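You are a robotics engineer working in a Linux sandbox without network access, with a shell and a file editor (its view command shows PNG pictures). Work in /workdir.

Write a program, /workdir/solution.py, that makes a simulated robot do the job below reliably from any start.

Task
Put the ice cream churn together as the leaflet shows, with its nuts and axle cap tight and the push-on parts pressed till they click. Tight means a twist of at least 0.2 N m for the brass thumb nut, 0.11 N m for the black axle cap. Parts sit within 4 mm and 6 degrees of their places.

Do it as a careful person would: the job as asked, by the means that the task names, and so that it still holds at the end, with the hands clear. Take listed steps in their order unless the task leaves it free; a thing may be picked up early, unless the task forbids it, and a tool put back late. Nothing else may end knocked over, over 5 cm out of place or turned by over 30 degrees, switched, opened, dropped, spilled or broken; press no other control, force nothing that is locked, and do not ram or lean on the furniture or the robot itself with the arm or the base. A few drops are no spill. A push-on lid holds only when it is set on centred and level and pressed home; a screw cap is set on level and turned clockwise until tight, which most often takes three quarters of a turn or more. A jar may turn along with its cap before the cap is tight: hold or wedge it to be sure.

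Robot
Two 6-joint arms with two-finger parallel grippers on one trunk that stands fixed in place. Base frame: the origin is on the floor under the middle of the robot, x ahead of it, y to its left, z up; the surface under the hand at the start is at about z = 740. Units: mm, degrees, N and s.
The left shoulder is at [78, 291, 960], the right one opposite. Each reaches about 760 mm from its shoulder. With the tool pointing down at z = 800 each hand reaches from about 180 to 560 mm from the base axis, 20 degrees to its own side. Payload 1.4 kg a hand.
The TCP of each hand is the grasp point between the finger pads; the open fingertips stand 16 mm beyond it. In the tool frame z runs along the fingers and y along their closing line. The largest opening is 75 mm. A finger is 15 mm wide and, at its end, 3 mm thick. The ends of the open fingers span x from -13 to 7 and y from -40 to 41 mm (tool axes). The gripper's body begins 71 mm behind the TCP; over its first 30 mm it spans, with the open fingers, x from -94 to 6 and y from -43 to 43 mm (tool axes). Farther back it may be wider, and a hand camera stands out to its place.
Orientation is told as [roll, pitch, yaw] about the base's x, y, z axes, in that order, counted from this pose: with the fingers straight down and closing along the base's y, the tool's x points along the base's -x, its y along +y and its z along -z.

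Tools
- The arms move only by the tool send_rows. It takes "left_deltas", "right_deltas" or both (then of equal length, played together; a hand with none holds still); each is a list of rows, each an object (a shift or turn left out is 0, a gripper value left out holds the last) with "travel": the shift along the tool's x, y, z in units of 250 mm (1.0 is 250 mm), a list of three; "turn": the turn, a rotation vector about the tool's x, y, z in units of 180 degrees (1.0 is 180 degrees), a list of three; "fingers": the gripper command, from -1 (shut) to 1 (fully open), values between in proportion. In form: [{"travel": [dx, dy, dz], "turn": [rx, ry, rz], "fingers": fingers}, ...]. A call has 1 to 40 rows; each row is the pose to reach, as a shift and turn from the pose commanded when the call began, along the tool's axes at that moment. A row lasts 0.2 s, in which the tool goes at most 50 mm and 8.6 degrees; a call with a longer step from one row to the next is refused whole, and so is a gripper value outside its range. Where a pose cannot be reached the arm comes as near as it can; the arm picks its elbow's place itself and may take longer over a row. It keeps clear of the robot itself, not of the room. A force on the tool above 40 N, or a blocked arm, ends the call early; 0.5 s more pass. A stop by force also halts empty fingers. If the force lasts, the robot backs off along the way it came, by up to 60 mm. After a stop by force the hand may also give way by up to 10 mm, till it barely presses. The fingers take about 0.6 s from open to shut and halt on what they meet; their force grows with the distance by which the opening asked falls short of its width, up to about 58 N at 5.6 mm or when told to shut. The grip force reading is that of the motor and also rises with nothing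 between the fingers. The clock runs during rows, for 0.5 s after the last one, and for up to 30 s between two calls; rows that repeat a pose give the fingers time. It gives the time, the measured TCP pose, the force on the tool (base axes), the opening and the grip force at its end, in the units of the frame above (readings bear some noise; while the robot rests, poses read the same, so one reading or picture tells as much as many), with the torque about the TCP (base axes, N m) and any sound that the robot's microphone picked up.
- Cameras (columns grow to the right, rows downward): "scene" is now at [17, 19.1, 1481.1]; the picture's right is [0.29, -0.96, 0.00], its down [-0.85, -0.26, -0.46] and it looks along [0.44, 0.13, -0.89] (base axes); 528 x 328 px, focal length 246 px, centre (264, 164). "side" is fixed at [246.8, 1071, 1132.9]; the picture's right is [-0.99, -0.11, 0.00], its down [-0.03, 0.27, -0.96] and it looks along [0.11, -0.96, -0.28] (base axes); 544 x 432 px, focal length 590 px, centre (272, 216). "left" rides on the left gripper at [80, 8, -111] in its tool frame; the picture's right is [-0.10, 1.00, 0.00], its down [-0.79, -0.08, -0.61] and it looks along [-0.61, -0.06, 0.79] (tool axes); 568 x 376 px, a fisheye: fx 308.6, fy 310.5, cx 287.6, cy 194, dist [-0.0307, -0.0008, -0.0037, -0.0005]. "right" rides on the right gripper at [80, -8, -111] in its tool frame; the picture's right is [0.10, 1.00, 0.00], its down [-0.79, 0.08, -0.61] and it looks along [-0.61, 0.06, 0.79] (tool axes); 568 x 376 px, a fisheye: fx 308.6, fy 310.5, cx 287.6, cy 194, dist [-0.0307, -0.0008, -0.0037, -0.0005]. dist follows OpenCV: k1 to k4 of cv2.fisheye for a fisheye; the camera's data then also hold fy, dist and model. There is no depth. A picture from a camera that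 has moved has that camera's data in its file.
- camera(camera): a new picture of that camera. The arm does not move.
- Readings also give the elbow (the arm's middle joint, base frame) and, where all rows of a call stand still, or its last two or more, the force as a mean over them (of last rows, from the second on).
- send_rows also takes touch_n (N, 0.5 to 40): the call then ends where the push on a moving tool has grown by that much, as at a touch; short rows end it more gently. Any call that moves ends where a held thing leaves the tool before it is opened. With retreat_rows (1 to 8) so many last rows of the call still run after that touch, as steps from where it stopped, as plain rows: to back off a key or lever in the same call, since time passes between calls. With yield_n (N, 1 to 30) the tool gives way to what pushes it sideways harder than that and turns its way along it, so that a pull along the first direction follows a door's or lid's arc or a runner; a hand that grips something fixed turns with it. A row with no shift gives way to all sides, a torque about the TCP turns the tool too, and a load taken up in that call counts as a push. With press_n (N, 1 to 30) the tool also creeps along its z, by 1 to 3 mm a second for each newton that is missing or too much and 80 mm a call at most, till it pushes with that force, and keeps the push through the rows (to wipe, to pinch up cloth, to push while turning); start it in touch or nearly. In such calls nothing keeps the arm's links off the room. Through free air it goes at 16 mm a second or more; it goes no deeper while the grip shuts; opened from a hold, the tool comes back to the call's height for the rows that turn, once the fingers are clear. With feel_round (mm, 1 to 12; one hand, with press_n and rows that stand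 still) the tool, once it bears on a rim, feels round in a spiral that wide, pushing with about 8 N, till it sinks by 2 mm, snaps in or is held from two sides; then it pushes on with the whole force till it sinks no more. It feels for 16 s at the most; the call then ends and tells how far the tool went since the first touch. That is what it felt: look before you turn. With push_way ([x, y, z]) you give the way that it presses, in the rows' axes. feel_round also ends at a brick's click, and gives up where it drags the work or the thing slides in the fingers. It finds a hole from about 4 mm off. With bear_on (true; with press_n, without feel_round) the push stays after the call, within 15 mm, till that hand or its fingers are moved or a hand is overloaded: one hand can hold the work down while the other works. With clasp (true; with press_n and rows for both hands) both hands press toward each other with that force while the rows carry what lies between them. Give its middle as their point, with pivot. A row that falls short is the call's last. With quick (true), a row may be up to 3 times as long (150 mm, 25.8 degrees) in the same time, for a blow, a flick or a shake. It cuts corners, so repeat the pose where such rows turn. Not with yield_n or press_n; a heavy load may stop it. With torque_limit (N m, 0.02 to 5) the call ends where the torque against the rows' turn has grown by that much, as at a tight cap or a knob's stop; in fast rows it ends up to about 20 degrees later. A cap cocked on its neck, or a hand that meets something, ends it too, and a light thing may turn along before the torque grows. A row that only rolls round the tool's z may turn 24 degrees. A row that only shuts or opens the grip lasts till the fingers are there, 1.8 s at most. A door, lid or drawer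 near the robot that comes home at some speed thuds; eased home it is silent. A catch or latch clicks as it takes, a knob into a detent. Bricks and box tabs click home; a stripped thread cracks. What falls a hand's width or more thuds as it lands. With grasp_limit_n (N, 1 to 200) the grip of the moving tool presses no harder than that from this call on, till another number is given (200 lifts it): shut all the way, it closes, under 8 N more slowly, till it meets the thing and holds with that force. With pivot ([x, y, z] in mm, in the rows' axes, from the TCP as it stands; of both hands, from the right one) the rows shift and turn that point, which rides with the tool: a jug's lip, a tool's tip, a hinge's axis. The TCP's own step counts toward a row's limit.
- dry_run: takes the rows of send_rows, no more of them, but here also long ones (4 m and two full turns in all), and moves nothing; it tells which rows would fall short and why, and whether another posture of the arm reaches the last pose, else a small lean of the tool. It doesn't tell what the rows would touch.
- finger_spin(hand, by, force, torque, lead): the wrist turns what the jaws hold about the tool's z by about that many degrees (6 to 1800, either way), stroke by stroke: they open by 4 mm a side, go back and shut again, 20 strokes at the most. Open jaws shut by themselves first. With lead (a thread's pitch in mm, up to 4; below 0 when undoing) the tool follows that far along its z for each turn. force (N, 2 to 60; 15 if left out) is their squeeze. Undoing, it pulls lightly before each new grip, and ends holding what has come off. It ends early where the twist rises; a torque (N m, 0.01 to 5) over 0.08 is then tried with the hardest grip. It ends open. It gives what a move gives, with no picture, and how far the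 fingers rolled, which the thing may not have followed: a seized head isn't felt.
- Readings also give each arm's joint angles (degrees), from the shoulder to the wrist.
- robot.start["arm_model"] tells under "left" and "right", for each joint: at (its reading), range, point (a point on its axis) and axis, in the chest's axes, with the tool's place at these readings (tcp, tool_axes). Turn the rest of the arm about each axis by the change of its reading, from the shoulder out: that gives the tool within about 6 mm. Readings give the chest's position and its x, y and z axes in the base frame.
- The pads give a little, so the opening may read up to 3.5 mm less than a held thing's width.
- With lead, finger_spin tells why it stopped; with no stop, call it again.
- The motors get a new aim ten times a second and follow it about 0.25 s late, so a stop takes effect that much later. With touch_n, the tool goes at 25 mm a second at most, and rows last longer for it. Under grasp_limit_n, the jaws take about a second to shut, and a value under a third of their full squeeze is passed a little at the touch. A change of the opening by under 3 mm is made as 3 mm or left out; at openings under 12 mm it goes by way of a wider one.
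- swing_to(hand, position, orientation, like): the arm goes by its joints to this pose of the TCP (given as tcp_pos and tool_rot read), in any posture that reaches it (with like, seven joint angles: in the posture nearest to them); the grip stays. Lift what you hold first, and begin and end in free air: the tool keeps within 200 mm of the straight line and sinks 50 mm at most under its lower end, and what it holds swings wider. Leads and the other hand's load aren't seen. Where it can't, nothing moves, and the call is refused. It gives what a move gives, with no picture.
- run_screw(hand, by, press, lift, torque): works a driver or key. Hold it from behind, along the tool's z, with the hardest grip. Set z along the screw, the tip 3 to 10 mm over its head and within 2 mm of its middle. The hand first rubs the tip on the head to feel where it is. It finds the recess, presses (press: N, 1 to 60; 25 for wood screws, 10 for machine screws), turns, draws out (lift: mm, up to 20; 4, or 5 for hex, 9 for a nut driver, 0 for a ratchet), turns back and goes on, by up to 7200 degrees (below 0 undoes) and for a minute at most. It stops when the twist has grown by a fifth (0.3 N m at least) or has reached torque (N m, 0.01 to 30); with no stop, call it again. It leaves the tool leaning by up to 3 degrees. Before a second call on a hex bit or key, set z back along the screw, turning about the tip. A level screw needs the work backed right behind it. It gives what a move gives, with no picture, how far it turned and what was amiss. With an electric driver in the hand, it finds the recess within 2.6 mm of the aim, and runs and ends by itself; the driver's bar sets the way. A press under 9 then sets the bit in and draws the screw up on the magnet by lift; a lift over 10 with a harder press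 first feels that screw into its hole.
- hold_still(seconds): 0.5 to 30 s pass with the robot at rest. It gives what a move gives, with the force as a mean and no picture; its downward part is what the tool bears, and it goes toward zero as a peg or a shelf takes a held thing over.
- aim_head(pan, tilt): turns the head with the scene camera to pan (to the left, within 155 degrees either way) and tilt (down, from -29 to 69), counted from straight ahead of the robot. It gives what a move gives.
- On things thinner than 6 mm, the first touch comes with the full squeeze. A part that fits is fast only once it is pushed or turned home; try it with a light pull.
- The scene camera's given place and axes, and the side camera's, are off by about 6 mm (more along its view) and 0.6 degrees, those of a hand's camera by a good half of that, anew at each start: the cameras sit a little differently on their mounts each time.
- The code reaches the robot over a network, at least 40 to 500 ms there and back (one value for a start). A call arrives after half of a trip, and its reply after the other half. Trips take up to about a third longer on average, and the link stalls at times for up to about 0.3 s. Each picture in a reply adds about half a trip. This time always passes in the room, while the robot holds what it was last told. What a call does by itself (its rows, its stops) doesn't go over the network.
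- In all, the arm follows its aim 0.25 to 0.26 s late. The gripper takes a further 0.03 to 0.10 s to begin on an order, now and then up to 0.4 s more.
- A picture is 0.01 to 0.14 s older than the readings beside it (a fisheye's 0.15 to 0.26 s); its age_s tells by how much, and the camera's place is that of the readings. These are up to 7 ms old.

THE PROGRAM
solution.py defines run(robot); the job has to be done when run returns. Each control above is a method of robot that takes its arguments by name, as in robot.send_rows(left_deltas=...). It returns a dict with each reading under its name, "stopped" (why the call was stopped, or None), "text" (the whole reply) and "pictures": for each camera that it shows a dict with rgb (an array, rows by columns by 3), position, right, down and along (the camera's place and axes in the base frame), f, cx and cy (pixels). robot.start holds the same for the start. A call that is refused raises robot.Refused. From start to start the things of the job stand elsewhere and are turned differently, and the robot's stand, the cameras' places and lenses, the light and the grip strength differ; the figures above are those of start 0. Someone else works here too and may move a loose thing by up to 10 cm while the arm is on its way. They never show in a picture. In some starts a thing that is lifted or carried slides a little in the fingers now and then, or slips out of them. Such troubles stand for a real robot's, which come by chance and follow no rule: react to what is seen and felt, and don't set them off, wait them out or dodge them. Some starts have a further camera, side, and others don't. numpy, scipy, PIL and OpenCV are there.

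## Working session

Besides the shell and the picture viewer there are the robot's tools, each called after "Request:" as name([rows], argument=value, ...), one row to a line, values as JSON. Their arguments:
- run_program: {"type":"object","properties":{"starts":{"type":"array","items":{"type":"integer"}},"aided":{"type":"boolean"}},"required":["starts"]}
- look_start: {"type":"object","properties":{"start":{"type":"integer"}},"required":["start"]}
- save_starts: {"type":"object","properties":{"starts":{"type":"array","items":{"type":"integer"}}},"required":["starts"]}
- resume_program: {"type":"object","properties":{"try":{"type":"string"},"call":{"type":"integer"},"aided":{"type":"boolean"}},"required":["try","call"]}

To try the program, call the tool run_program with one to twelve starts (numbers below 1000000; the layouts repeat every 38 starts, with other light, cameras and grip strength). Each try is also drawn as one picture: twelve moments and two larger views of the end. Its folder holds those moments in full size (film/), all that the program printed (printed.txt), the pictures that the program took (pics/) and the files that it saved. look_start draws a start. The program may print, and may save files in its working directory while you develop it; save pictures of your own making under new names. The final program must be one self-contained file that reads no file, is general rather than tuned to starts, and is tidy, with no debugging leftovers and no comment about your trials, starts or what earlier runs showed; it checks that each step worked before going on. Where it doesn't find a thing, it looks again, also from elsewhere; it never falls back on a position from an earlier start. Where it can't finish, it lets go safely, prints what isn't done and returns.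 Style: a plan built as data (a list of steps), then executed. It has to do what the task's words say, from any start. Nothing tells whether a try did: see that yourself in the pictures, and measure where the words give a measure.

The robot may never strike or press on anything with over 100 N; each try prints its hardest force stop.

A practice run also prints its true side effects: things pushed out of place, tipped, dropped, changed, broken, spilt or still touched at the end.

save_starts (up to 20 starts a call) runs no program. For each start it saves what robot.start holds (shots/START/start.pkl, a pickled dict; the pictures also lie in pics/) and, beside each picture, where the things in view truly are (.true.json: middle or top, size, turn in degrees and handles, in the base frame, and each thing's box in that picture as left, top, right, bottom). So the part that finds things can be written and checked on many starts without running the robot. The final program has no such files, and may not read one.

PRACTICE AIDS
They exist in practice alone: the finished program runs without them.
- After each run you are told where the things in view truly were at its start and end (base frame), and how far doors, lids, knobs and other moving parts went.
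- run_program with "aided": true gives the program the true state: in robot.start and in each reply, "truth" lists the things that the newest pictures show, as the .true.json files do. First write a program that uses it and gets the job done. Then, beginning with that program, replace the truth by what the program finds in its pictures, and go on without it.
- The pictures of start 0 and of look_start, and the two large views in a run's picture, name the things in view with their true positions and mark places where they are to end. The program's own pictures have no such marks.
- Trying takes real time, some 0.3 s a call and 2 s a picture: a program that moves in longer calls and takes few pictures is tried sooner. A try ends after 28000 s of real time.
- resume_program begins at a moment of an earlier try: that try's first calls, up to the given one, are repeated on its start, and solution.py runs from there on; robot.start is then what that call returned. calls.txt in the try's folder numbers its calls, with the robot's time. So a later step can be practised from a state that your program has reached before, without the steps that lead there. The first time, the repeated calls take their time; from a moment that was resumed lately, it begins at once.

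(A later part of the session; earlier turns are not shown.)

```bash
cd /workdir && cat src/l_mount.py src/m_plan.py dev/main.py dev/hooks.py
```

```text
# ---------------------------------------------------------------- putting parts together

def align(room, arm, step):
    """Measures in a new picture how the hand, and the part in it, stand to the churn."""
    kinds = {"pail", "bridge", *(gate.on for gate in step.gates)}
    view = arm.look()
    if arm.held:
        follow(room, arm.held, view)
    if lock_on(view, [thing for thing in room.churn if thing.kind in kinds], room.things) < 0.2:
        raise Trouble("the churn is not where it was")
    arm.steer_by(view)


class Fitting:
    """Guides a held part onto the churn."""

    HOVER = 6.0

    def __init__(self, room, arm, step):
        self.room, self.arm, self.step, self.part, self.clicks = room, arm, step, arm.held, arm.clicks
        self.yaw = rz(step.yaws[easiest(room, arm, step.seats(room), step.rise)])

    @property
    def clicked(self):
        return self.step.click and self.arm.clicks > self.clicks

    def tool(self, place, height=0.0):
        return place @ at(z=height) @ self.yaw @ inv(self.part.pose)

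    def offset(self, place):
        """The part's x, y, z and yaw, counted from a place."""
        return untwist(inv(place) @ self.arm.tool @ self.part.pose @ inv(self.yaw))[[0, 1, 2, 5]]

    def approach(self, seat):
        self.room.go(self.arm, self.arm.joints(self.tool(seat, self.step.rise)), rest=3)
        align(self.room, self.arm, self.step)

    def lower(self, place, height):
        for _ in range(8):
            above = self.offset(place)[2]
            self.arm.slide(self.tool(place, max(height, above - 25)), 0.12)
            if above < height + 25:
                return
        raise Trouble(f"the {self.part.kind} is stuck")

    def poke(self, place, hover=HOVER):
        """Lowers the part lightly at a place, by the shoulder alone, and measures where it gets to."""
        arm = self.arm
        shoulder = np.degrees(1 / (norm(origin(place)[:2] - arm.base) - 20))
        if (sunk := hover - self.offset(place)[2]) > hover / 2:
            arm.relax()
            arm.lead(arm.q - sunk * shoulder * np.eye(6)[1], 0.1)
        arm.settle(self.tool(place), origin(self.part.pose), 0.4, hover * shoulder, tries=5)
        arm.lead(arm.q + (self.offset(place)[2] + hover / 2) * shoulder * np.eye(6)[1], 0.04)
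        arm.bear(2.5)
        align(self.room, arm, self.step)

    def entries(self, gate):
        """Pokes about, and yields each place at which the part sinks into the gate. Each poke tells something
        of how far the measurements are out, which is most along the camera's ray."""
        place, rng = gate.place(self.room), self.room.rng
        ray = rotate(inv(place) @ self.arm.tool, self.part.ray)
        errors = rng.standard_t(4, (3000, 3)) * [0.7, 0.7, 0.3] + rng.standard_t(4, (3000, 1)) * ray * [1, 1, 0]
        pokes, top, drop = [], -np.inf if self.step.torque else 0, min(0.55 * gate.travel, 4)

        def fits(off):
            miss = np.hypot(norm(off[..., :2]), gate.lever * np.radians(off[..., 2]))
            return 0.01 + 0.4 * (1 + np.tanh((gate.play - miss) / 0.7))

        for _ in range(14):
            belief = np.prod([np.ones(len(errors))] + [fit if z < top - drop else 1 - fit for z, fit in pokes], 0)
            aims = -errors[rng.choice(len(errors), 80, p=belief / belief.sum())]
            aim = aims[(fits(aims[:, None] + errors) @ belief).argmax()] * [1, 1, bool(gate.lever)]
            if top == -np.inf:
                aim = (gate.play + 3) * X  # A touch beside the hole gives the height of the peg's top.
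            self.poke(place @ at(*aim[:2]) @ rz(aim[2]))
            x, y, z, yaw = self.offset(place)
            if z < top - drop or self.clicked:
                yield place @ at(x, y) @ rz(yaw)
                if z < -5:
                    break
                top = z
            pokes.append((z, np.maximum(fits(aim + errors), fits([x, y, yaw] + errors))))
            top = max(top, z)
        raise Trouble(f"the {self.part.kind} does not go on")

    def push_home(self, seat):
        """Presses the part down, ever harder if it has to click. Tells whether it is home."""
        if self.offset(seat)[2] > 6:
            self.lower(seat, 3)
        if self.step.loose:
            self.poke(at(*self.room.mounted("pail").middle[:2], seat[2, 3]) @ pose(rotation=seat[:3, :3]), 3)
        for force in range(4, 35 if self.step.click else 5 if self.step.loose else 14, 3):
            if not self.clicked:
                self.arm.bear(force)
        if self.step.click:
            return self.clicked
        self.arm.bear(2)
        align(self.room, self.arm, self.step)
        return self.offset(seat)[2] < 3.5

    def run(self):
        *first, last = self.step.gates
        self.part.hints = [last.place(self.room) @ at(z=-last.travel) @ self.yaw]
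        self.approach(last.place(self.room) @ at(z=-self.step.depth))
        for gate in first:
            self.lower(gate.place(self.room), self.HOVER)
            next(self.entries(gate))
        self.lower(last.place(self.room), self.HOVER)
        for place in self.entries(last):
            if self.step.torque or self.push_home(place @ at(z=-self.step.depth)):
                break
        self.part.mounted = True
        release(self.room, self.arm)


class Screwing:
    """Screws a nut or cap down, stroke by stroke: briskly and with a light grip while it runs free,
    then in small steps and with a firm grip."""

    def __init__(self, room, part, step):
        self.room, self.part, self.step, self.hold = room, part, step, HOLDS[part.kind][0]
        self.seat, self.twists = step.seats(room)[0], [0.05] * 5
        self.arm, self.tools = plan_stroke(room, part, self.seat)

    @property
    def left(self):
        """The degrees that are left to turn, going by the thread."""
        return (self.step.depth - self.step.gates[-1].travel) / self.step.pitch * 360 - self.part.turned

    def load(self, last):
        """The last twists that were felt, beyond the friction of the wrist."""
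        return np.array(self.twists[-last:]) - min(np.median(self.twists), 0.08)

    def turn(self, way, press, speed):
        arm = self.arm
        arm.glide(way[1:] + arm.lag(np.sign(np.diff(way, axis=0))) + arm.effort(origin(self.seat), -press * UP), speed)
        self.twists.append(arm.reply[arm.name + "_moment"][2])
        self.part.turned += 3 * (len(way) - 1)

    def grip(self, force):
        self.arm.shut(force)
        if not self.hold.met(self.arm.opening):
            self.part.mounted = self.part.turned > 0
            raise Trouble(f"the fingers missed the {self.part.kind}")

    def stroke(self):
        """Grips and turns once. Tells whether the part is tight."""
        way = self.arm.joints(self.part.pose @ self.tools)
        done = int(np.clip((self.left - 45) / 3, 0, len(way) - 1)) if self.load(1)[0] < 0.1 else 0
        if done:
            self.grip(20)
            self.turn(way[:done + 1], 3, 2 if self.part.turned else 1)
        if done < len(way) - 1:
            self.grip(self.hold.force)
        while done < len(way) - 1:
            loaded = self.load(4).max() > 0.08
            ahead = done + (1 if loaded else 3)
            self.turn(way[done:ahead + 1], 7 if loaded else 3, 1)
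            if done and self.load(2).min() > self.step.torque + 0.08:
                return True
            done = ahead
        return False

    def run(self):
        room, arm, part = self.room, self.arm, self.part
        room.make_way(arm)
        arm.open(self.hold.width + 14)
        room.go(arm, arm.joints(self.seat @ at(z=30) @ self.tools[0]), rest=3)
        for count in range(round((max(self.left, 0) + 1100) / (3 * len(self.tools)))):
            part.pose = self.seat @ at(z=max(self.left, 0) / 360 * self.step.pitch)
            if count % 5 == 0:
                align(room, arm, self.step)
                arm.slide(part.pose @ self.tools[0], 0.2)
                arm.settle(part.pose @ self.tools[0], PAD, 1, tries=2)
            if self.stroke():
                return release(room, arm)
            arm.relax()
            arm.open(self.hold.width + 14)
            arm.lead(arm.joints(part.pose @ self.tools[::6][::-1]), 2, rest=2)
        raise Trouble(f"the {part.kind} does not get tight")


def check_seat(room, part, step):
    """Looks the churn over and makes sure that the part sits where it should."""
    part.pose = at(z=step.seats(room)[0, 2, 3] - part.pose[2, 3]) @ level(part.pose)
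    inspect_churn(room, room.busy_arm)
    fast = step.click or step.torque
    if not fast and (norm(origin(part.pose) - origin(step.seats(room)[0])) > 3.8 or part.match < GOOD_MATCH):
        part.mounted = False
        raise Trouble(f"the {part.kind} is not on its seat")


# ---------------------------------------------------------------- the plan

@dataclass(frozen=True)
class Gate:
    """The top of a peg or a hole, at `x` and `z` on a mounted part. A part that comes within `play`
    of its middle slides on by `travel`. Where its yaw counts too, that acts on this `lever`."""
    on: str
    x: float
    z: float
    play: float
    travel: float
    lever: float = 0

    def place(self, room):
        return level(room.mounted(self.on).pose @ at(self.x, 0, self.z))


@dataclass(frozen=True)
class Step:
    """A part comes from `rise` above its seat, passes the gates and sits `depth` below the last one.
    There it may stand `loose` and need centring, have to `click`, or have to be screwed down a thread
    of this `pitch` to a `torque` (N m)."""
    part: str
    gates: list
    depth: float
    rise: float
    yaws: tuple = ROUND
    loose: bool = False
    click: bool = False
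    pitch: float = 0
    torque: float = 0

    def seats(self, room):
        return self.gates[-1].place(room) @ at(z=-self.depth) @ rz(self.yaws)


PLAN = [
    Step("can", [Gate("pail", 0, 18, 2, 8)], depth=8, rise=112, loose=True),
    Step("dasher", [Gate("can", 0, 100, 1.5, 96)], depth=96, rise=108, loose=True),
    Step("lid", [Gate("dasher", 0, 138.6, 1, 42), Gate("can", 0, 100, 1.5, 6)], depth=6, rise=60),
    Step("bridge", [Gate("pail", 0, 150, 1, 20, lever=90)], depth=20, rise=34, yaws=ACROSS),
    Step("nut", [Gate("pail", 90, 150, 0.9, 4.5)], depth=12, rise=25, pitch=1.25, torque=0.2),
    Step("nut", [Gate("pail", -90, 150, 0.9, 4.5)], depth=12, rise=25, pitch=1.25, torque=0.2),
    Step("small gear", [Gate("dasher", 0, 138.6, 0.9, 7)], depth=10.6, rise=23, click=True),
    Step("large gear", [Gate("bridge", 36, 49.6, 0.9, 37)], depth=37.6, rise=50),
    Step("cover", [Gate("bridge", 22, 12, 1.2, 3, lever=40)], depth=4, rise=52, yaws=(0,), click=True),
    Step("crank", [Gate("bridge", 36, 40, 0.9, 9)], depth=12, rise=33, yaws=(-90,), click=True),
    Step("cap", [Gate("bridge", 36, 49.6, 0.9, 4.6)], depth=8.6, rise=21, pitch=1, torque=0.11),
    Step("grip", [Gate("crank", 60, 24, 0.9, 11)], depth=14, rise=26, click=True),
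]
ATTEMPTS = 6


def free_hands(room):
    """After a trouble: lifts each hand that was at work, and sets aside what it still holds."""
    for arm in room.arms:
        part = arm.held
        if part and not part.mounted and arm.opening > 1:
            arm.relax()
            room.rise(arm)
            set_aside(room, arm)
        elif norm(arm.q - Arm.PARKED) > 5:
            release(room, arm)
            if part and not part.mounted:
                part.pose = at(*part.middle[:2]) @ resting(part.kind, UPRIGHT)


def recover(room):
    free_hands(room)
    inspect_churn(room, room.busy_arm)


def carry_out(room, step, part):
    if not part.mounted:
        draw_near(room)
        fetch(room, part, step)
        Fitting(room, part.holder, step).run()
    if step.torque:
        Screwing(room, part, step).run()
    check_seat(room, part, step)


def persist(room, step):
    """Carries a step out, recovering from troubles and trying again."""
    part = next(thing for thing in room.things if thing.kind == step.part and not thing.mounted)
    for attempt in range(ATTEMPTS):
        try:
            if attempt:
                recover(room)
            return carry_out(room, step, part)
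        except Trouble as trouble:
            print(f"{step.part}: {trouble}")
    raise Trouble(f"the {step.part} could not be fitted")


def run(robot):
    room, left = Room(robot), list(PLAN)
    try:
        survey(room)
        while left:
            persist(room, left[0])
            left.pop(0)
        print("The churn is put together.")
    except Trouble as trouble:
        print(f"Stopped: {trouble}. Not done: {', '.join(step.part for step in left)}.")
        with contextlib.suppress(Trouble):
            free_hands(room)
    with contextlib.suppress(Trouble):
        room.make_way()
import traceback
_S={}
def log(*a):
    r=_S['robot']
    with open('log.txt','a') as f: print('%4d %5.0f'%(r.n,r.t),*a,file=f)
def tr(kind,near=None):
    w={'can':'cream can','lid':'can lid','large gear':'yellow gear','small gear':'orange gear','crank':'green crank'}.get(kind,kind)
    L=[t for t in _S['robot'].truth or [] if t['name'].endswith(w)]
    if near is not None: L=sorted(L,key=lambda t:norm(np.array(t['centre'])-near))[:1]
    return ' '.join('T(%d %d %d y%d t%d)'%(*t['centre'],t['yaw'],t['tilt']) for t in L)
def world(th): return th.holder.tool@th.pose if th.holder else th.pose
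def desc(th):
    p=world(th); m=apply(p,th.shape.centre)
    return '%s (%.1f %.1f %.1f y%.0f t%.1f m%.2f) %s'%(th.kind,*m,heading(axis(p,0)),angle(axis(p),UP),th.match,tr(th.kind,m))
def odd(r): return [l for l in r['text'].split('\n') if not l.startswith(('left_','right_','time','chest','left joints','right joints','head','camera','picture'))]
class Spy:
    def __init__(s,robot): s.r=robot; s.n=0; s.start=robot.start; s.Refused=robot.Refused; s.truth=robot.start.get('truth'); s.t=0
    def __getattr__(s,k):
        f=getattr(s.r,k)
        def g(**kw):
            r=f(**kw); s.n+=1; s.t=r.get('time',s.t)
            if r.get('truth'): s.truth=r['truth']
            o=[l for l in odd(r) if k!='camera' or 'heard' in l]
            if o: log('      said',str(o)[:200])
            return r
        return g
def wrap_(owner,name,before=None,after=None):
    f=getattr(owner,name) if owner else _G[name]
    def g(*a,**k):
        if before: before(*a,**k)
        r=f(*a,**k)
        if after: after(r,*a,**k)
        return r
    setattr(owner,name,g) if owner else _G.__setitem__(name,g)
def _gr(g): return 'none' if not g.arm else '%s cost %.1f hold %s tilt %.0f'%(g.arm.name,g.cost,g.hold.point,angle(axis(g.tool),-UP))
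def _save(name,room):
    room.calls=_S['robot'].n
    with open('s%d.pkl'%room.calls,'wb') as f: _P(f).dump(room)
    log('==',name,'cpu %.0f'%time.process_time())
wrap_(None,'survey',None,lambda r,room:[log('  ',desc(t)) for t in room.things])
wrap_(None,'carry_out',lambda room,step,part:_save('%d %s'%(PLAN.index(step),step.part),room))
wrap_(None,'recover',lambda room:log(' recover'))
wrap_(None,'plan_move',None,lambda g,room,th,seats,*a:log(' plan',_gr(g),'direct' if g.ends is seats else g.arm and 'relay %s'%origin(g.ends[0])))
wrap_(None,'inspect',None,lambda r,room,arm,th,*a:log(' inspect',desc(th)))
wrap_(None,'inspect_churn',None,lambda r,room,arm:log(' churn %.2f'%_S['lock'],*[desc(t) for t in room.churn if t.kind=='pail' or t is _S.get('part')]))
wrap_(None,'take_hold',None,lambda r,room,th,g,v:log(' hold',desc(th),'lock %.2f'%_S['lock'],'off',apply(inv(g.arm.tool)@th.pose@g.tool,PAD)-PAD,g.arm.opening))
wrap_(None,'pick',None,lambda r,room,th,g,v:log(' picked',untwist(inv(g.tool@pose(PAD))@inv(inv(g.tool))@th.pose@g.tool@pose(PAD)).round(1),'far %.1f m %.2f'%(th.farther,th.match)))
wrap_(None,'release',lambda room,arm:log(' release',arm.held and desc(arm.held)))
wrap_(None,'better_pail_place',None,lambda r,room:r is None or log(' drag to',origin(r),heading(axis(r,0)).round()))
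def _f0(room,th,v): _S['p']=th.pose
def _f1(r,room,th,v):
    d=untwist(inv(_S['p']@th.frame)@th.pose@th.frame)
    if norm(d[:3])>.5 or norm(d[3:])>1.5: log('    follow',d.round(1),'m %.2f'%th.match)
wrap_(None,'follow',_f0,_f1)
def _run0(s): _S['part']=s.part; _save('fit '+s.part.kind,s.room)
wrap_(Fitting,'run',_run0)
wrap_(Fitting,'approach',None,lambda r,s,p:log(' approach',desc(s.part),'drift',untwist(inv(s.arm.calibration.tool(s.arm.q,s.arm.swing))@s.arm.tool).round(1),'q',s.arm.q.round()))
wrap_(Fitting,'entries',lambda s,g:_S.update(gate=g.place(s.room)))
wrap_(Fitting,'poke',None,lambda r,s,p,*a:log('  poke aim',untwist(inv(_S['gate'])@p)[[0,1,5]].round(1),'got',s.offset(_S['gate']).round(1),'tilt %.1f m %.2f/%.2f'%(angle(axis(world(s.part)),UP),s.part.match,_S['lock']),tr(s.part.kind,origin(p))))
wrap_(Fitting,'lower',None,lambda r,s,p,h:log('  lower',h,s.offset(p).round(1)))
wrap_(Arm,'bear',None,lambda r,s,f:f!=2.5 and log('   bear',f,origin(world(s.held)).round(1),s.reply[s.name+'_contact_force'],s.opening))
def _st0(s): _S['k']=len(s.twists)
wrap_(Screwing,'stroke',_st0,lambda r,s:log('  stroke',s.part.turned,r,s.arm.opening,' '.join('%d'%(100*t) for t in s.twists[_S['k']:]),tr(s.part.kind,origin(s.seat)),tr('pail')))
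wrap_(Screwing,'run',lambda s:log(' screw',s.arm.name,len(s.tools),angle(axis(s.tools[0]),-UP).round()))
wrap_(None,'search',None,lambda r,c,k,*a:r and log('   search',k,'%.2f'%r.match,r.middle.round(),len(a[1])))
wrap_(None,'lock_on',None,lambda r,*a:_S.update(lock=r))
def _cap(*a):
    if _S['robot'].t>LIMIT or _S.get('troubles',0)>MAXT: raise SystemExit('dev limit')
wrap_(Arm,'look',_cap)
LIMIT,MAXT=3300,7
def _ti(s,*a):
    Exception.__init__(s,*a); _S['troubles']=_S.get('troubles',0)+1; log('!! trouble',*a,[f.name for f in traceback.extract_stack()[-9:-1] if f.name!='g'])
Trouble.__init__=_ti
_run=run
def run(robot):
    robot=_S['robot']=Spy(robot)
    if RESUME:
        path=RESUME
        def Room_(robot):
            room=restore(path,robot)
            for a in room.arms: a.read(robot.start)
            return room
        _G['survey']=lambda room:None; room=Room_(robot); keep=Room
        class Fake:
            def __new__(c,robot): _G['Room']=keep; return room
        _G['Room']=Fake; del PLAN[:len(room.churn)-1]
    try: _run(robot)
    except BaseException: log(traceback.format_exc()); print(traceback.format_exc()[-700:])
    log('END cpu %.0f'%time.process_time())
RESUME=None
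import pickle,os,sys,time,io
np.set_printoptions(precision=2,suppress=True,linewidth=200,legacy='1.25')
cv2.setNumThreads(0)
class Spy:
    def __init__(s,robot): s.r=robot; s.n=0; s.start=robot.start; s.Refused=robot.Refused; s.truth=robot.start.get('truth')
    def __getattr__(s,k):
        f=getattr(s.r,k)
        def g(**kw):
            r=f(**kw); s.n+=1
            if r.get('truth'): s.truth=r['truth']
            return r
        return g
_G=globals()
class _P(pickle.Pickler):
    def persistent_id(s,o):
        if isinstance(o,Spy): return ('robot',)
        if isinstance(o,type) and _G.get(o.__name__) is o: return ('g',o.__name__)
        if isinstance(o,Shape): return ('shape',[k for k,v in SHAPES.items() if v is o][0])
def save(name,room):
    room.calls=room.arms[0].robot.n
    with open(name+'.pkl','wb') as f: _P(f).dump(room)
    print('SAVED',name,'call',room.calls)
def restore(path,robot):
    class U(pickle.Unpickler):
        def persistent_load(s,p): return robot if p[0]=='robot' else _G[p[1]] if p[0]=='g' else SHAPES[p[1]]
    room=U(open(path,'rb')).load()
    if robot: robot.n=room.calls
    return room
_play=Arm.play
def _logplay(s,aims,**kw):
    try: return _play(s,aims,**kw)
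    finally:
        r=s.reply
        with open('plays.pkl','ab') as f: pickle.dump(dict(n=s.robot.n,h=s.name,rows=len(aims),aim=s.aim,q=s.q,tool=s.tool,by=[sys._getframe(i).f_code.co_name for i in (1,2,3,4)],opening=s.opening,force=r[s.name+'_contact_force'],moment=r[s.name+'_moment'],text=r['text'],lags=s.lags.copy()),f)
Arm.play=_logplay
_look=Arm.look
def _loglook(s):
    v=_look(s); v.n=s.robot.n; v.truth=s.robot.truth; return v
Arm.look=_loglook
_adjust=adjust
def adjust(views,things,reaches,others=(),arms=(),**kw):
    r=_adjust(views,things,reaches,others,arms,**kw)
    by=sys._getframe(1).f_code.co_name
    if by!='search' and hasattr(views[0],'n') and not _G.get('OFFLINE'):
        with open('fits.pkl','ab') as f: pickle.dump(dict(by=by,views=[dict(n=v.n,h=v.arm.name,q=v.q,swing=v.swing,opening=v.opening,nudge=v.nudge,truth=v.truth,cal=(v.arm.calibration.given_mount,v.arm.calibration.errors)) for v in views],things=[dict(kind=t.kind,pose=t.pose,holder=t.holder and t.holder.name,fit=t in things,farther=t.farther,match=t.match,prior=(t.expected,t.spread,t.frame)) for t in dict.fromkeys([*things,*others])]),f)
    return r
def truth(robot,*words):
    for t in robot.truth or []:
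        if any(t['name'].endswith(w) for w in words): print('   T',t['name'],t['centre'],t['yaw'],t['tilt'],t['foot_top_z'])
def sync(room,run,n):
    f=open(f'/workdir/runs/{run}/plays.pkl','rb'); robot=room.arms[0].robot; robot.n=n
    try:
        while 1:
            e=pickle.load(f)
            for a in room.arms:
                if e['n']<=n and e['h']==a.name: a.aim=e['aim']; a.lags=e['lags']
    except EOFError: pass
    for a in room.arms: a.read(robot.start)
```

```bash
cd /workdir && cat runs/032_start8/log.txt | cut -c1-210 | head -230
```

```text
  49    82    search pail 0.23 [492. 108. 812.] 1
  49    82    search bridge 0.38 [383. 411. 775.] 1
  49    82    search large gear 0.23 [ 442. -125.  759.] 1
  49    82    search crank 0.29 [ 529. -147.  759.] 1
  49    82    search nut 0.59 [ 385. -213.  755.] 1
  49    82    search nut 0.53 [ 375. -148.  755.] 1
  49    82    search small gear 0.30 [ 363. -285.  753.] 1
  49    82    search grip 0.18 [ 676. -118.  762.] 1
  49    82    search lid 0.46 [476. 424. 754.] 1
  49    82    search can 0.24 [723. 466. 790.] 1
  49    82    search dasher 0.31 [577. 275. 807.] 1
  49    82    search cap 0.51 [ 549. -252.  753.] 1
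  49    82    search cover 0.31 [ 468. -236.  755.] 1
  49    82    leaflet (842.4 126.9 875.0 y-3 t0.0 m0.00) 
  49    82    pail (492.5 108.8 814.5 y-3 t0.2 m0.39) T(494 108 815 y178 t0)
  49    82    bridge (382.5 411.0 778.7 y-82 t0.2 m0.45) T(381 408 780 y-81 t0)
  49    82    large gear (442.3 -123.2 760.6 y-1 t3.3 m0.26) T(443 -121 762 y-49 t0)
  49    82    crank (530.0 -145.4 759.6 y-81 t20.5 m0.34) T(532 -144 760 y9 t0)
  49    82    nut (385.6 -211.3 756.3 y9 t0.3 m0.64) T(386 -210 755 y-81 t0)
  49    82    nut (375.2 -146.9 755.9 y-2 t0.0 m0.58) T(376 -146 755 y-81 t0)
  49    82    small gear (363.8 -283.8 754.4 y-3 t16.8 m0.31) T(365 -281 753 y134 t0)
  49    82    grip (677.5 -116.3 763.5 y-50 t70.1 m0.37) T(691 -113 751 y-9 t89)
  49    82    lid (474.2 424.3 758.8 y3 t0.4 m0.59) T(472 422 759 y-81 t0)
  49    82    can (728.8 468.4 789.6 y-14 t0.1 m0.43) T(724 468 790 y-33 t0)
  49    82    dasher (578.0 276.0 809.5 y83 t0.8 m0.37) T(577 276 810 y-96 t0)
  49    82    cap (549.4 -250.7 756.2 y1 t0.1 m0.65) T(550 -249 756 y-81 t0)
  49    82    cover (468.6 -234.3 757.2 y-81 t1.0 m0.36) T(469 -233 757 y-81 t0)
  49    82 == 0 can cpu 25
  49    82  drag to [372.49  28.55 740.12] -3.0
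  57   123  churn 0.43 pail (492.4 109.9 815.0 y-3 t0.0 m0.44) T(494 108 815 y178 t0)
  63   137  hold pail (492.4 109.9 815.0 y-3 t0.0 m0.38) T(493 108 815 y179 t0) lock 0.38 off [-1.56 -0.02  2.73] 8.0
  69   152  release None
  79   168    search pail 0.10 [411.  89. 815.] 1
  85   177  churn 0.51 pail (412.5 85.6 815.1 y-162 t0.2 m0.50) T(414 84 815 y-162 t0)
  85   177  plan left cost 7.0 hold (0, 40.5, 91) tilt 55 direct
  93   196    search can 0.20 [729. 468. 790.] 1
  93   196    search can 0.20 [729. 468. 790.] 3
  93   196  inspect can (728.5 468.2 790.9 y-14 t0.5 m0.30) T(724 468 790 y-33 t0)
  93   196  plan left cost 7.0 hold (0, 40.5, 91) tilt 50 direct
 101   212  hold can (727.7 468.5 791.4 y-14 t0.3 m0.37) T(719 465 790 y-40 t0) lock 0.49 off [-1.77  1.57 -1.78] 5.5
 103   215  picked [-3.7 -0.4 -5.6  0.1  0.7  1.1] far -3.5 m 0.60
 103   215 == fit can cpu 29
 106   222  approach can (410.7 86.8 906.8 y-27 t1.1 m0.58) T(408 85 906 y-53 t1) drift [ 0.8 -1.5 -0.4  0.1  0.1  0.1] q [ 41.   7. 113.  32. 135.  46.]
 110   230   lower 6.0 [ 4.6 -2.9  1.3 -0.6]
 120   251   poke aim [-0.2 -0.3  0. ] got [-0.6 -0.1 -6.6 -0.1] tilt 0.2 m 0.57/0.38 T(411 85 801 y-52 t2)
 130   269   poke aim [ 0.2  0.1 -0.1] got [-0.  -0.1 -6.3 -0.5] tilt 0.7 m 0.51/0.37 T(411 84 801 y-53 t2)
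 131   272    bear 4 [411.8  86.1 752. ] [-0.2, 0.5, 5.2] 5.3
 132   274    bear 2 [412.5  86.2 752.4] [-1.5, 0.0, 3.5] 5.3
 133   274  release can (412.7 85.1 802.4 y-28 t0.7 m0.57) T(411 84 801 y-53 t2)
 143   292  churn 0.43 pail (411.9 85.8 815.0 y-163 t0.0 m0.51) T(414 84 815 y-162 t0) can (411.2 85.9 801.2 y-28 t0.4 m0.61) T(413 84 800 y-53 t0)
 143   292 == 1 dasher cpu 31
 143   292  drag to [371.9   25.73 740.6 ] -163.0
 149   302  churn 0.51 pail (411.8 85.5 815.0 y-163 t0.1 m0.51) T(414 84 815 y-162 t0) can (410.8 85.6 801.1 y-28 t0.2 m0.59) T(413 84 800 y-53 t0)
 158   323  hold pail (411.8 85.5 815.0 y-163 t0.1 m0.44) T(413 80 815 y-166 t0) lock 0.47 off [-0.72 -0.7   0.03] 8.7
 163   336  release None
 173   355    search pail 0.13 [392.  86. 814.] 1
 180   371  churn 0.44 pail (395.5 81.0 814.5 y-159 t0.1 m0.47) T(397 79 815 y-158 t0) can (396.0 82.6 800.8 y-23 t0.3 m0.55) T(397 80 800 y-46 t0)
 180   371  plan left cost 2.0 hold (0, 0, 79) tilt 15 direct
 186   382    search dasher 0.37 [577. 277. 812.] 1
 186   382  inspect dasher (577.3 277.2 811.9 y84 t0.3 m0.51) T(577 276 810 y-96 t0)
 186   382  plan left cost 2.0 hold (0, 0, 79) tilt 15 direct
 192   393  hold dasher (577.3 277.6 811.9 y84 t0.3 m0.51) T(577 278 810 y-96 t0) lock 0.51 off [-0.08 -0.79  0.2 ] 12.7
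 194   396  picked [-0.4  0.3  0.   0.4 -0.2  0.3] far 0.2 m 0.49
 194   396 == fit dasher cpu 36
 196   400  approach dasher (396.2 85.5 930.3 y52 t0.6 m0.53) T(398 83 929 y-127 t1) drift [-0.1 -0.1  0.1 -0.1  0.   0.2] q [34. 27. 77. 64. 93. -7.]
 197   402   lower 6.0 [ 0.1 -0.1  7.6 -0.1]
 205   415   poke aim [ 0.  -0.2  0. ] got [ -1.7  -0.1 -10.9  -0.6] tilt 1.1 m 0.53/0.46 T(397 80 907 y-128 t2)
 209   424   lower 3 [ 0.1 -0.6  2.6 -0. ]
 217   439   poke aim [ 0.4 -1.5 -0.6] got [  0.2  -0.1 -95.1  -0.4] tilt 0.9 m 0.41/0.46 T(398 79 824 y-128 t0)
 218   441    bear 4 [395.5  82.5 755.4] [-0.6, 1.0, 4.2] 12.7
 219   442    bear 2 [396.1  82.5 755.6] [-0.9, 1.4, 3.0] 12.7
 220   442  release dasher (396.3 81.4 824.5 y51 t0.7 m0.42) T(398 79 824 y-128 t0)
 230   458  churn 0.42 pail (395.1 81.0 814.7 y-159 t0.1 m0.48) T(397 79 815 y-158 t0) dasher (396.0 81.3 824.6 y51 t0.0 m0.45) T(398 79 824 y-128 t0)
 230   458 == 2 lid cpu 39
 230   458  drag to [364.96  31.01 740.37] -159.0
 236   469  churn 0.48 pail (395.0 81.0 814.5 y-159 t0.0 m0.53) T(397 79 815 y-158 t0) dasher (395.9 81.1 824.3 y51 t0.1 m0.44) T(398 79 824 y-128 t0)
 244   487  hold pail (395.0 81.0 814.5 y-159 t0.0 m0.41) T(397 77 815 y-161 t0) lock 0.43 off [-0.1  -1.23  1.11] 7.0
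 249   500  release None
 259   516    search pail 0.19 [378.  63. 814.] 1
 271   536  churn 0.43 pail (387.4 73.7 814.8 y-158 t0.2 m0.48) T(389 71 815 y-157 t0) dasher (388.4 73.6 824.6 y51 t0.1 m0.43) T(390 71 823 y-129 t0)
 271   536  plan left cost 1.7 hold (0, 0, 16.5) tilt 10 direct
 278   552    search lid 0.34 [474. 426. 761.] 1
 278   552  inspect lid (473.6 425.4 760.8 y-5 t0.4 m0.52) T(472 422 759 y-81 t0)
 278   552  plan left cost 1.7 hold (0, 0, 16.5) tilt 10 direct
 285   566  hold lid (473.5 425.3 760.8 y-5 t0.4 m0.53) T(472 422 759 y-81 t0) lock 0.53 off [0.53 0.22 0.53] 24.9
 287   568  picked [ 0.6  0.3  0.6  0.1 -0.2 -0. ] far -0.1 m 0.54
 287   568 == fit lid cpu 45
 289   572  approach lid (388.7 76.4 913.7 y-52 t0.8 m0.48) T(390 74 912 y-128 t1) drift [-0.1 -0.7 -0.1  0.  -0.1  0.1] q [35. 33. 73. 67. 93. -4.]
 293   592   lower 6.0 [-1.  -3.8  6.4 -0.4]
 301   607   poke aim [0.  0.1 0. ] got [ 1.3  1.7 -8.9  0.6] tilt 1.3 m 0.54/0.45 T(390 73 896 y-56 t2)
 306   628   lower 6.0 [1.5 0.2 7.1 0.1]
 314   643   poke aim [-0.2  0.1  0. ] got [ 0.1 -0.6 -6.2 -0.1] tilt 0.7 m 0.59/0.40 T(388 71 855 y-128 t0)
 315   645    bear 4 [386.8  73.  844.4] [0.8, -0.8, 6.7] 24.9
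 316   646    bear 7 [386.8  73.1 844.1] [-1.5, 0.5, 7.1] 24.9
 317   648    bear 10 [386.6  73.3 843.8] [-0.2, -0.9, 12.3] 24.9
 318   649    bear 13 [386.5  73.5 843.6] [1.3, -0.2, 15.6] 24.9
 319   652    bear 2 [387.4  73.6 844.2] [-0.2, 1.8, 4.1] 24.9
 320   652  release lid (386.8 73.1 856.2 y-52 t0.6 m0.59) T(388 71 855 y-128 t0)
 330   670  churn 0.45 pail (387.8 73.9 814.9 y-158 t0.1 m0.50) T(389 71 815 y-157 t0) lid (386.8 73.5 856.7 y-52 t0.6 m0.58) T(388 71 855 y-128 t0)
 330   670 == 3 bridge cpu 48
 330   670  drag to [367.9   33.91 740.48] -158.0
 336   681  churn 0.47 pail (387.7 73.9 814.5 y-158 t0.1 m0.49) T(389 71 815 y-157 t0) lid (386.6 73.5 856.4 y-52 t0.6 m0.60) T(388 71 855 y-128 t0)
 342   694  hold pail (387.7 73.9 814.5 y-158 t0.1 m0.40) T(389 68 815 y-161 t0) lock 0.47 off [-0.88 -1.53  0.15] 7.0
 347   705  release None
 357   722  churn 0.38 pail (382.4 70.5 815.0 y-157 t0.2 m0.54) T(384 68 815 y-156 t0) lid (381.6 68.3 856.9 y-49 t0.4 m0.60) T(383 66 855 y-134 t0)
 357   722  plan left cost 1.8 hold (10, 0, 8.5) tilt 5 direct
 364   736    search bridge 0.34 [382. 411. 779.] 1
 364   736  inspect bridge (382.1 411.3 779.6 y-82 t0.4 m0.46) T(381 408 780 y-81 t0)
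 364   736  plan left cost 1.8 hold (10, 0, 8.5) tilt 5 direct
 372   751  hold bridge (382.1 411.5 779.7 y-82 t0.3 m0.47) T(381 408 780 y-81 t0) lock 0.48 off [-1.41  0.4  -0.24] 53.8
 374   753  picked [-0.7  0.2  0.3  0.1  0.1 -0. ] far -1.4 m 0.36
 374   753 == fit bridge cpu 53
 377   759  approach bridge (382.7 73.3 925.4 y-157 t1.1 m0.49) T(383 70 926 y-156 t1) drift [ 1.1 -1.3 -0.4 -0.   0.1  0.1] q [34. 34. 74. 73. 99. 54.]
 378   761   lower 6.0 [ 0.1 -0.5  3.  -0.1]
 388   778   poke aim [ 0.3 -0.1 -0.1] got [ 0.  -1.3 -8.8  0.2] tilt 0.7 m 0.45/0.52 T(383 69 907 y-156 t1)
 389   780   lower 3 [-0.   0.7  3.2  0.1]
 390   783    bear 4 [382.2  70.8 869.7] [2.0, -0.2, 2.3] 53.8
 391   784    bear 7 [382.1  70.9 869.3] [0.5, -0.9, 8.5] 53.8
 392   786    bear 10 [382.1  71.  869.2] [-0.1, 0.8, 11.4] 53.8
 393   787    bear 13 [381.8  70.5 869.2] [-0.4, -0.1, 13.3] 53.8
 394   790    bear 2 [381.6  70.3 869.7] [-2.9, 1.8, 2.3] 53.8
 395   790  release bridge (382.4 71.2 893.9 y-157 t0.1 m0.46) T(383 69 895 y-156 t0)
 405   804  churn 0.39 pail (381.8 70.0 814.7 y-157 t0.1 m0.51) T(384 68 815 y-156 t0) bridge (381.0 70.6 894.8 y-157 t0.1 m0.39) T(383 69 895 y-156 t0)
 405   804 == 4 nut cpu 56
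 405   804  plan right cost 2.1 hold (0, 0, 9) tilt 5 direct
 412   820    search nut 0.34 [ 385. -211.  757.] 1
 412   820  inspect nut (385.1 -211.3 757.9 y11 t0.5 m0.52) T(386 -210 755 y-81 t0)
 412   820  plan right cost 2.1 hold (0, 0, 9) tilt 5 direct
 419   833  hold nut (385.2 -211.4 758.0 y11 t0.4 m0.52) T(385 -210 756 y-80 t0) lock 0.43 off [-0.65 -1.27  1.79] 25.5
 421   835  picked [-1.1  0.1  1.4 -0.1  0.1 -0. ] far -0.3 m 0.32
 421   835 == fit nut cpu 58
 423   840  approach nut (297.9 37.5 911.1 y82 t0.3 m0.36) T(300 35 909 y-9 t0) drift [-4.1 -3.1  0.9 -0.2 -0.2  0.5] q [ 62.  29.  82.  69.  94. -94.]
 424   842   lower 6.0 [ 1.2 -1.9  3.8  0.2]
 431   854   poke aim [3.9 0.  0. ] got [ 3.6 -0.2 -0.7 -0.2] tilt 0.7 m 0.32/0.40 T(298 31 897 y-8 t0)
 438   867   poke aim [-0.1  0.1  0. ] got [ 0.1 -0.2 -5.2  0.1] tilt 1.1 m 0.33/0.42 T(301 32 893 y-8 t0)
 438   867  release nut (299.2 35.0 894.2 y83 t1.1 m0.33) T(301 32 893 y-8 t0)
 441   872  screw left 61 5.0
 450   896   stroke 180 False 26.2 3 T(301 32 892 y173 t0) T(384 68 815 y-156 t0)
 457   909   stroke 360 False 26.2 2 T(301 32 892 y-7 t0) T(383 68 815 y-157 t0)
 464   923   stroke 540 False 26.2 6 T(301 33 891 y174 t0) T(383 68 815 y-157 t0)
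 471   936   stroke 720 False 26.2 6 T(301 33 890 y-6 t0) T(383 68 815 y-157 t0)
 478   950   stroke 900 False 26.2 6 T(301 33 890 y175 t0) T(383 68 815 y-157 t0)
 487   965   stroke 1080 False 26.2 6 T(301 33 889 y-5 t0) T(383 68 815 y-157 t0)
 494   979   stroke 1260 False 26.2 4 T(300 33 889 y176 t0) T(383 68 815 y-157 t0)
 501   992   stroke 1440 False 26.2 3 T(300 33 888 y-4 t0) T(383 68 815 y-157 t0)
 508  1006   stroke 1620 False 26.2 8 T(300 33 887 y176 t0) T(383 68 815 y-157 t0)
 515  1020   stroke 1800 False 26.0 6 T(300 33 887 y-2 t0) T(383 68 815 y-157 t0)
 526  1038   stroke 1980 False 26.0 5 T(300 33 886 y179 t0) T(383 68 815 y-157 t0)
 538  1059   stroke 2160 False 25.5 2 3 3 6 5 4 T(300 33 886 y2 t0) T(383 68 815 y-157 t0)
 550  1076   stroke 2193 True 25.3 8 20 23 26 33 38 41 T(300 34 885 y-20 t0) T(383 68 815 y-157 t0)
 550  1076  release None
 560  1092  churn 0.40 pail (381.3 70.5 814.7 y-158 t0.1 m0.47) T(383 68 815 y-157 t0) nut (297.8 36.5 885.9 y-157 t0.1 m0.43) T(300 34 885 y-20 t0)
 560  1092 == 5 nut cpu 63
 560  1092  plan left cost 3.0 hold (0, 0, 9) tilt 20 direct
 566  1104    search nut 0.28 [ 371. -143.  757.] 1
 566  1104  inspect nut (371.0 -143.1 756.7 y14 t0.2 m0.53) T(376 -146 755 y-81 t0)
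 566  1104  plan left cost 2.9 hold (0, 0, 9) tilt 20 direct
 574  1120  hold nut (371.2 -143.1 756.7 y14 t0.3 m0.55) T(376 -146 756 y-81 t0) lock 0.51 off [ 1.38 -0.45  1.3 ] 25.5
 576  1122  picked [ 1.3  0.4  1.2 -0.1 -0.9  0.1] far 2.3 m 0.46
 576  1122 == fit nut cpu 64
 578  1126     follow [-0.3 -0.2 -0.2  0.9 -1.9 -0.5] m 0.46
 578  1126  approach nut (462.8 98.0 914.3 y81 t2.0 m0.46) T(464 97 913 y-14 t2) drift [ 0.2 -1.   0.3 -0.   0.   0.1] q [ 29.  37.  67.  62. 104.  30.]
 579  1129   lower 6.0 [-0.3 -1.7  4.9  0.1]
 587  1146     follow [ 0.3  0.2  0.2 -0.7  2.   0.4] m 0.56
 587  1146   poke aim [ 3.9 -0.   0. ] got [ 5.6 -1.  -0.1 -0.2] tilt 2.3 m 0.56/0.49 T(461 102 898 y-12 t4)
 597  1164     follow [ 0.1 -0.1 -0.   0.4 -1.4 -0.2] m 0.57
 597  1164   poke aim [-0.1  0.1  0. ] got [ 0.2 -0.  -5.1  0.3] tilt 1.1 m 0.57/0.49 T(466 103 893 y-11 t0)
 597  1164  release nut (464.3 104.5 894.0 y82 t1.1 m0.57) T(466 103 893 y-11 t0)
 600  1170  screw left 52 15.0
 608  1188   stroke 153 False 26.2 6 T(466 103 892 y-165 t0) T(383 68 815 y-157 t0)
 614  1200   stroke 306 False 26.0 5 T(466 103 892 y42 t0) T(383 68 815 y-157 t0)
 620  1212   stroke 459 False 25.8 4 T(466 103 891 y-111 t0) T(383 68 815 y-157 t0)
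 626  1225   stroke 612 False 25.6 5 T(466 103 891 y95 t0) T(383 68 815 y-157 t0)
 632  1237   stroke 765 False 25.6 5 T(466 103 890 y-58 t0) T(383 68 815 y-157 t0)
 641  1252   stroke 918 False 25.8 5 T(466 103 890 y151 t0) T(383 68 815 y-157 t0)
 647  1264   stroke 1071 False 25.6 4 T(466 103 889 y-1 t0) T(383 69 815 y-157 t0)
 653  1276   stroke 1224 False 25.6 10 T(466 103 889 y-151 t0) T(383 69 815 y-157 t0)
 659  1289   stroke 1377 False 25.8 3 T(466 103 888 y57 t0) T(383 69 815 y-157 t0)
 665  1301   stroke 1530 False 25.8 1 T(466 103 888 y-94 t0) T(383 69 815 y-157 t0)
 673  1315   stroke 1683 False 26.0 2 T(466 104 887 y115 t0) T(383 69 815 y-157 t0)
 679  1327   stroke 1836 False 26.0 5 T(466 103 887 y-37 t0) T(383 69 815 y-157 t0)
 685  1339   stroke 1989 False 26.0 2 T(466 104 886 y171 t0) T(383 69 815 y-157 t0)
 695  1357   stroke 2142 False 25.8 3 3 3 5 T(466 104 886 y20 t0) T(383 69 815 y-157 t0)
 712  1380   stroke 2202 True 25.3 3 0 7 15 26 28 31 22 16 25 35 39 T(466 104 885 y-22 t0) T(383 69 815 y-157 t0)
 712  1380  release None
 722  1395  churn 0.41 pail (381.4 71.1 814.4 y-158 t0.1 m0.48) T(383 69 815 y-157 t0) nut (464.9 105.3 885.6 y-158 t0.1 m0.56) T(466 104 885 y-22 t0)
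 722  1395 == 6 small gear cpu 69
 722  1395  plan right cost 2.6 hold (0, 0, 7.6) tilt 15 direct
 730  1411    search small gear 0.26 [ 364. -283.  755.] 1
 730  1411  inspect small gear (363.6 -282.9 755.3 y17 t1.7 m0.31) T(365 -281 753 y134 t0)
 730  1411  plan right cost 2.7 hold (0, 0, 7.6) tilt 15 direct
 739  1431  hold small gear (363.7 -282.8 755.3 y17 t1.2 m0.29) T(369 -282 755 y134 t9) lock 0.27 off [ 1.63 -3.29  3.02] 23.4
 741  1433  picked [-0.3  0.5  1.6 -0.2 -1.6  0.1] far -0.6 m 0.17
 741  1433 == fit small gear cpu 69
 744  1440     follow [-0.1  0.3  0.  -0.6  1.5  0.6] m 0.20
 744  1440  approach small gear (379.8 72.0 911.9 y142 t1.3 m0.20) T(382 69 911 y-100 t6) drift [-1.5  3.5  2.2  0.2  0.1  0.3] q [49. 50. 45. 72. 89. -2.]
 745  1442   lower 6.0 [-0.2  0.5  4.8  0. ]
 753  1457   poke aim [0.1 0.1 0. ] got [-1.   0.3 -8.9 -0.6] tilt 1.0 m 0.18/0.43 T(381 66 890 y-100 t5)
 754  1460    bear 4 [379.3  69.  884. ] [-0.5, -0.8, 4.8] 23.2
 755  1461    bear 7 [378.9  69.2 882.7] [1.7, 1.7, 10.1] 23.2
 756  1463       said ['heard: snap']
 756  1463    bear 10 [378.9  69.3 880.9] [-0.3, 0.3, 10.0] 23.0
 756  1463  release small gear (378.9 69.4 885.9 y143 t1.2 m0.18) T(381 67 887 y-100 t2)
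 767  1484  churn 0.44 pail (382.7 67.5 817.1 y-157 t0.4 m0.46) T(383 69 815 y-157 t0) small gear (381.5 66.3 889.9 y144 t0.1 m0.30) T(381 67 887 y-100 t0)
 767  1484 == 7 large gear cpu 72
 767  1484  plan right cost 2.2 hold (0, 0, 18) tilt 15 direct
 773  1496    search large gear 0.18 [ 442. -123.  764.] 1
 773  1496    search large gear 0.19 [ 442. -123.  764.] 3
 773  1496  inspect large gear (442.5 -122.6 763.2 y-7 t1.6 m0.25) T(443 -121 762 y-49 t0)
 773  1496  plan right cost 2.3 hold (0, 0, 18) tilt 15 direct
 780  1511  hold large gear (442.6 -122.6 763.2 y-7 t1.5 m0.27) T(443 -121 762 y-50 t0) lock 0.26 off [2.53 0.04 0.07] 19.4
 782  1514  picked [ 2.7  0.   0.1 -0.6 -0.8 -0.4] far 0.4 m 0.23
 782  1514 == fit large gear cpu 74
 784  1517  approach large gear (352.3 53.0 947.3 y8 t0.8 m0.25) T(352 54 945 y-36 t0) drift [-0.6  0.1 -0.5 -0.1 -0.1  0.1] q [ 50.  40.  54.  72.  86. -14.]
 785  1519   lower 6.0 [ 0.   0.8  4.7 -0.1]
 793  1534   poke aim [-0.1 -0.1  0. ] got [  0.1  -0.4 -11.7  -0.3] tilt 0.5 m 0.24/0.47 T(349 55 923 y-36 t0)
 794  1537   lower 3 [-0.3 -0.3  3.2 -0. ]
 795  1540    bear 4 [349.1  53.8 883.8] [-1.2, -1.6, 3.1] 19.4
 796  1541    bear 7 [349.1  54.  883.2] [2.2, 0.8, 9.7] 19.4
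 797  1543    bear 10 [348.5  53.7 882.6] [-0.2, -1.0, 10.8] 19.4
 798  1545    bear 13 [348.3  53.8 882.1] [2.4, 0.6, 17.1] 19.4
 799  1548    bear 2 [349.1  54.1 883.6] [-1.7, -2.9, 4.3] 19.4
 800  1548     follow [-0.4  0.  -0.1  0.8  1.8  5.6] m 0.25
 800  1548  release large gear (349.1 54.2 898.0 y2 t2.2 m0.25) T(349 55 896 y-36 t0)
 810  1564  churn 0.39 pail (383.3 67.0 817.0 y-157 t0.2 m0.51) T(383 69 815 y-157 t0) large gear (349.0 53.4 898.6 y2 t0.1 m0.25) T(349 55 896 y-36 t0)
 810  1564 == 8 cover cpu 78
 810  1564  plan right cost 2.4 hold (0, 0, 12) tilt 15 direct
 816  1575    search cover 0.30 [ 471. -197.  760.] 1
 822  1584    search cover 0.36 [ 471. -196.  760.] 1
 822  1584  inspect cover (470.6 -196.3 758.9 y-83 t0.4 m0.51) T(471 -194 757 y-83 t0)
```

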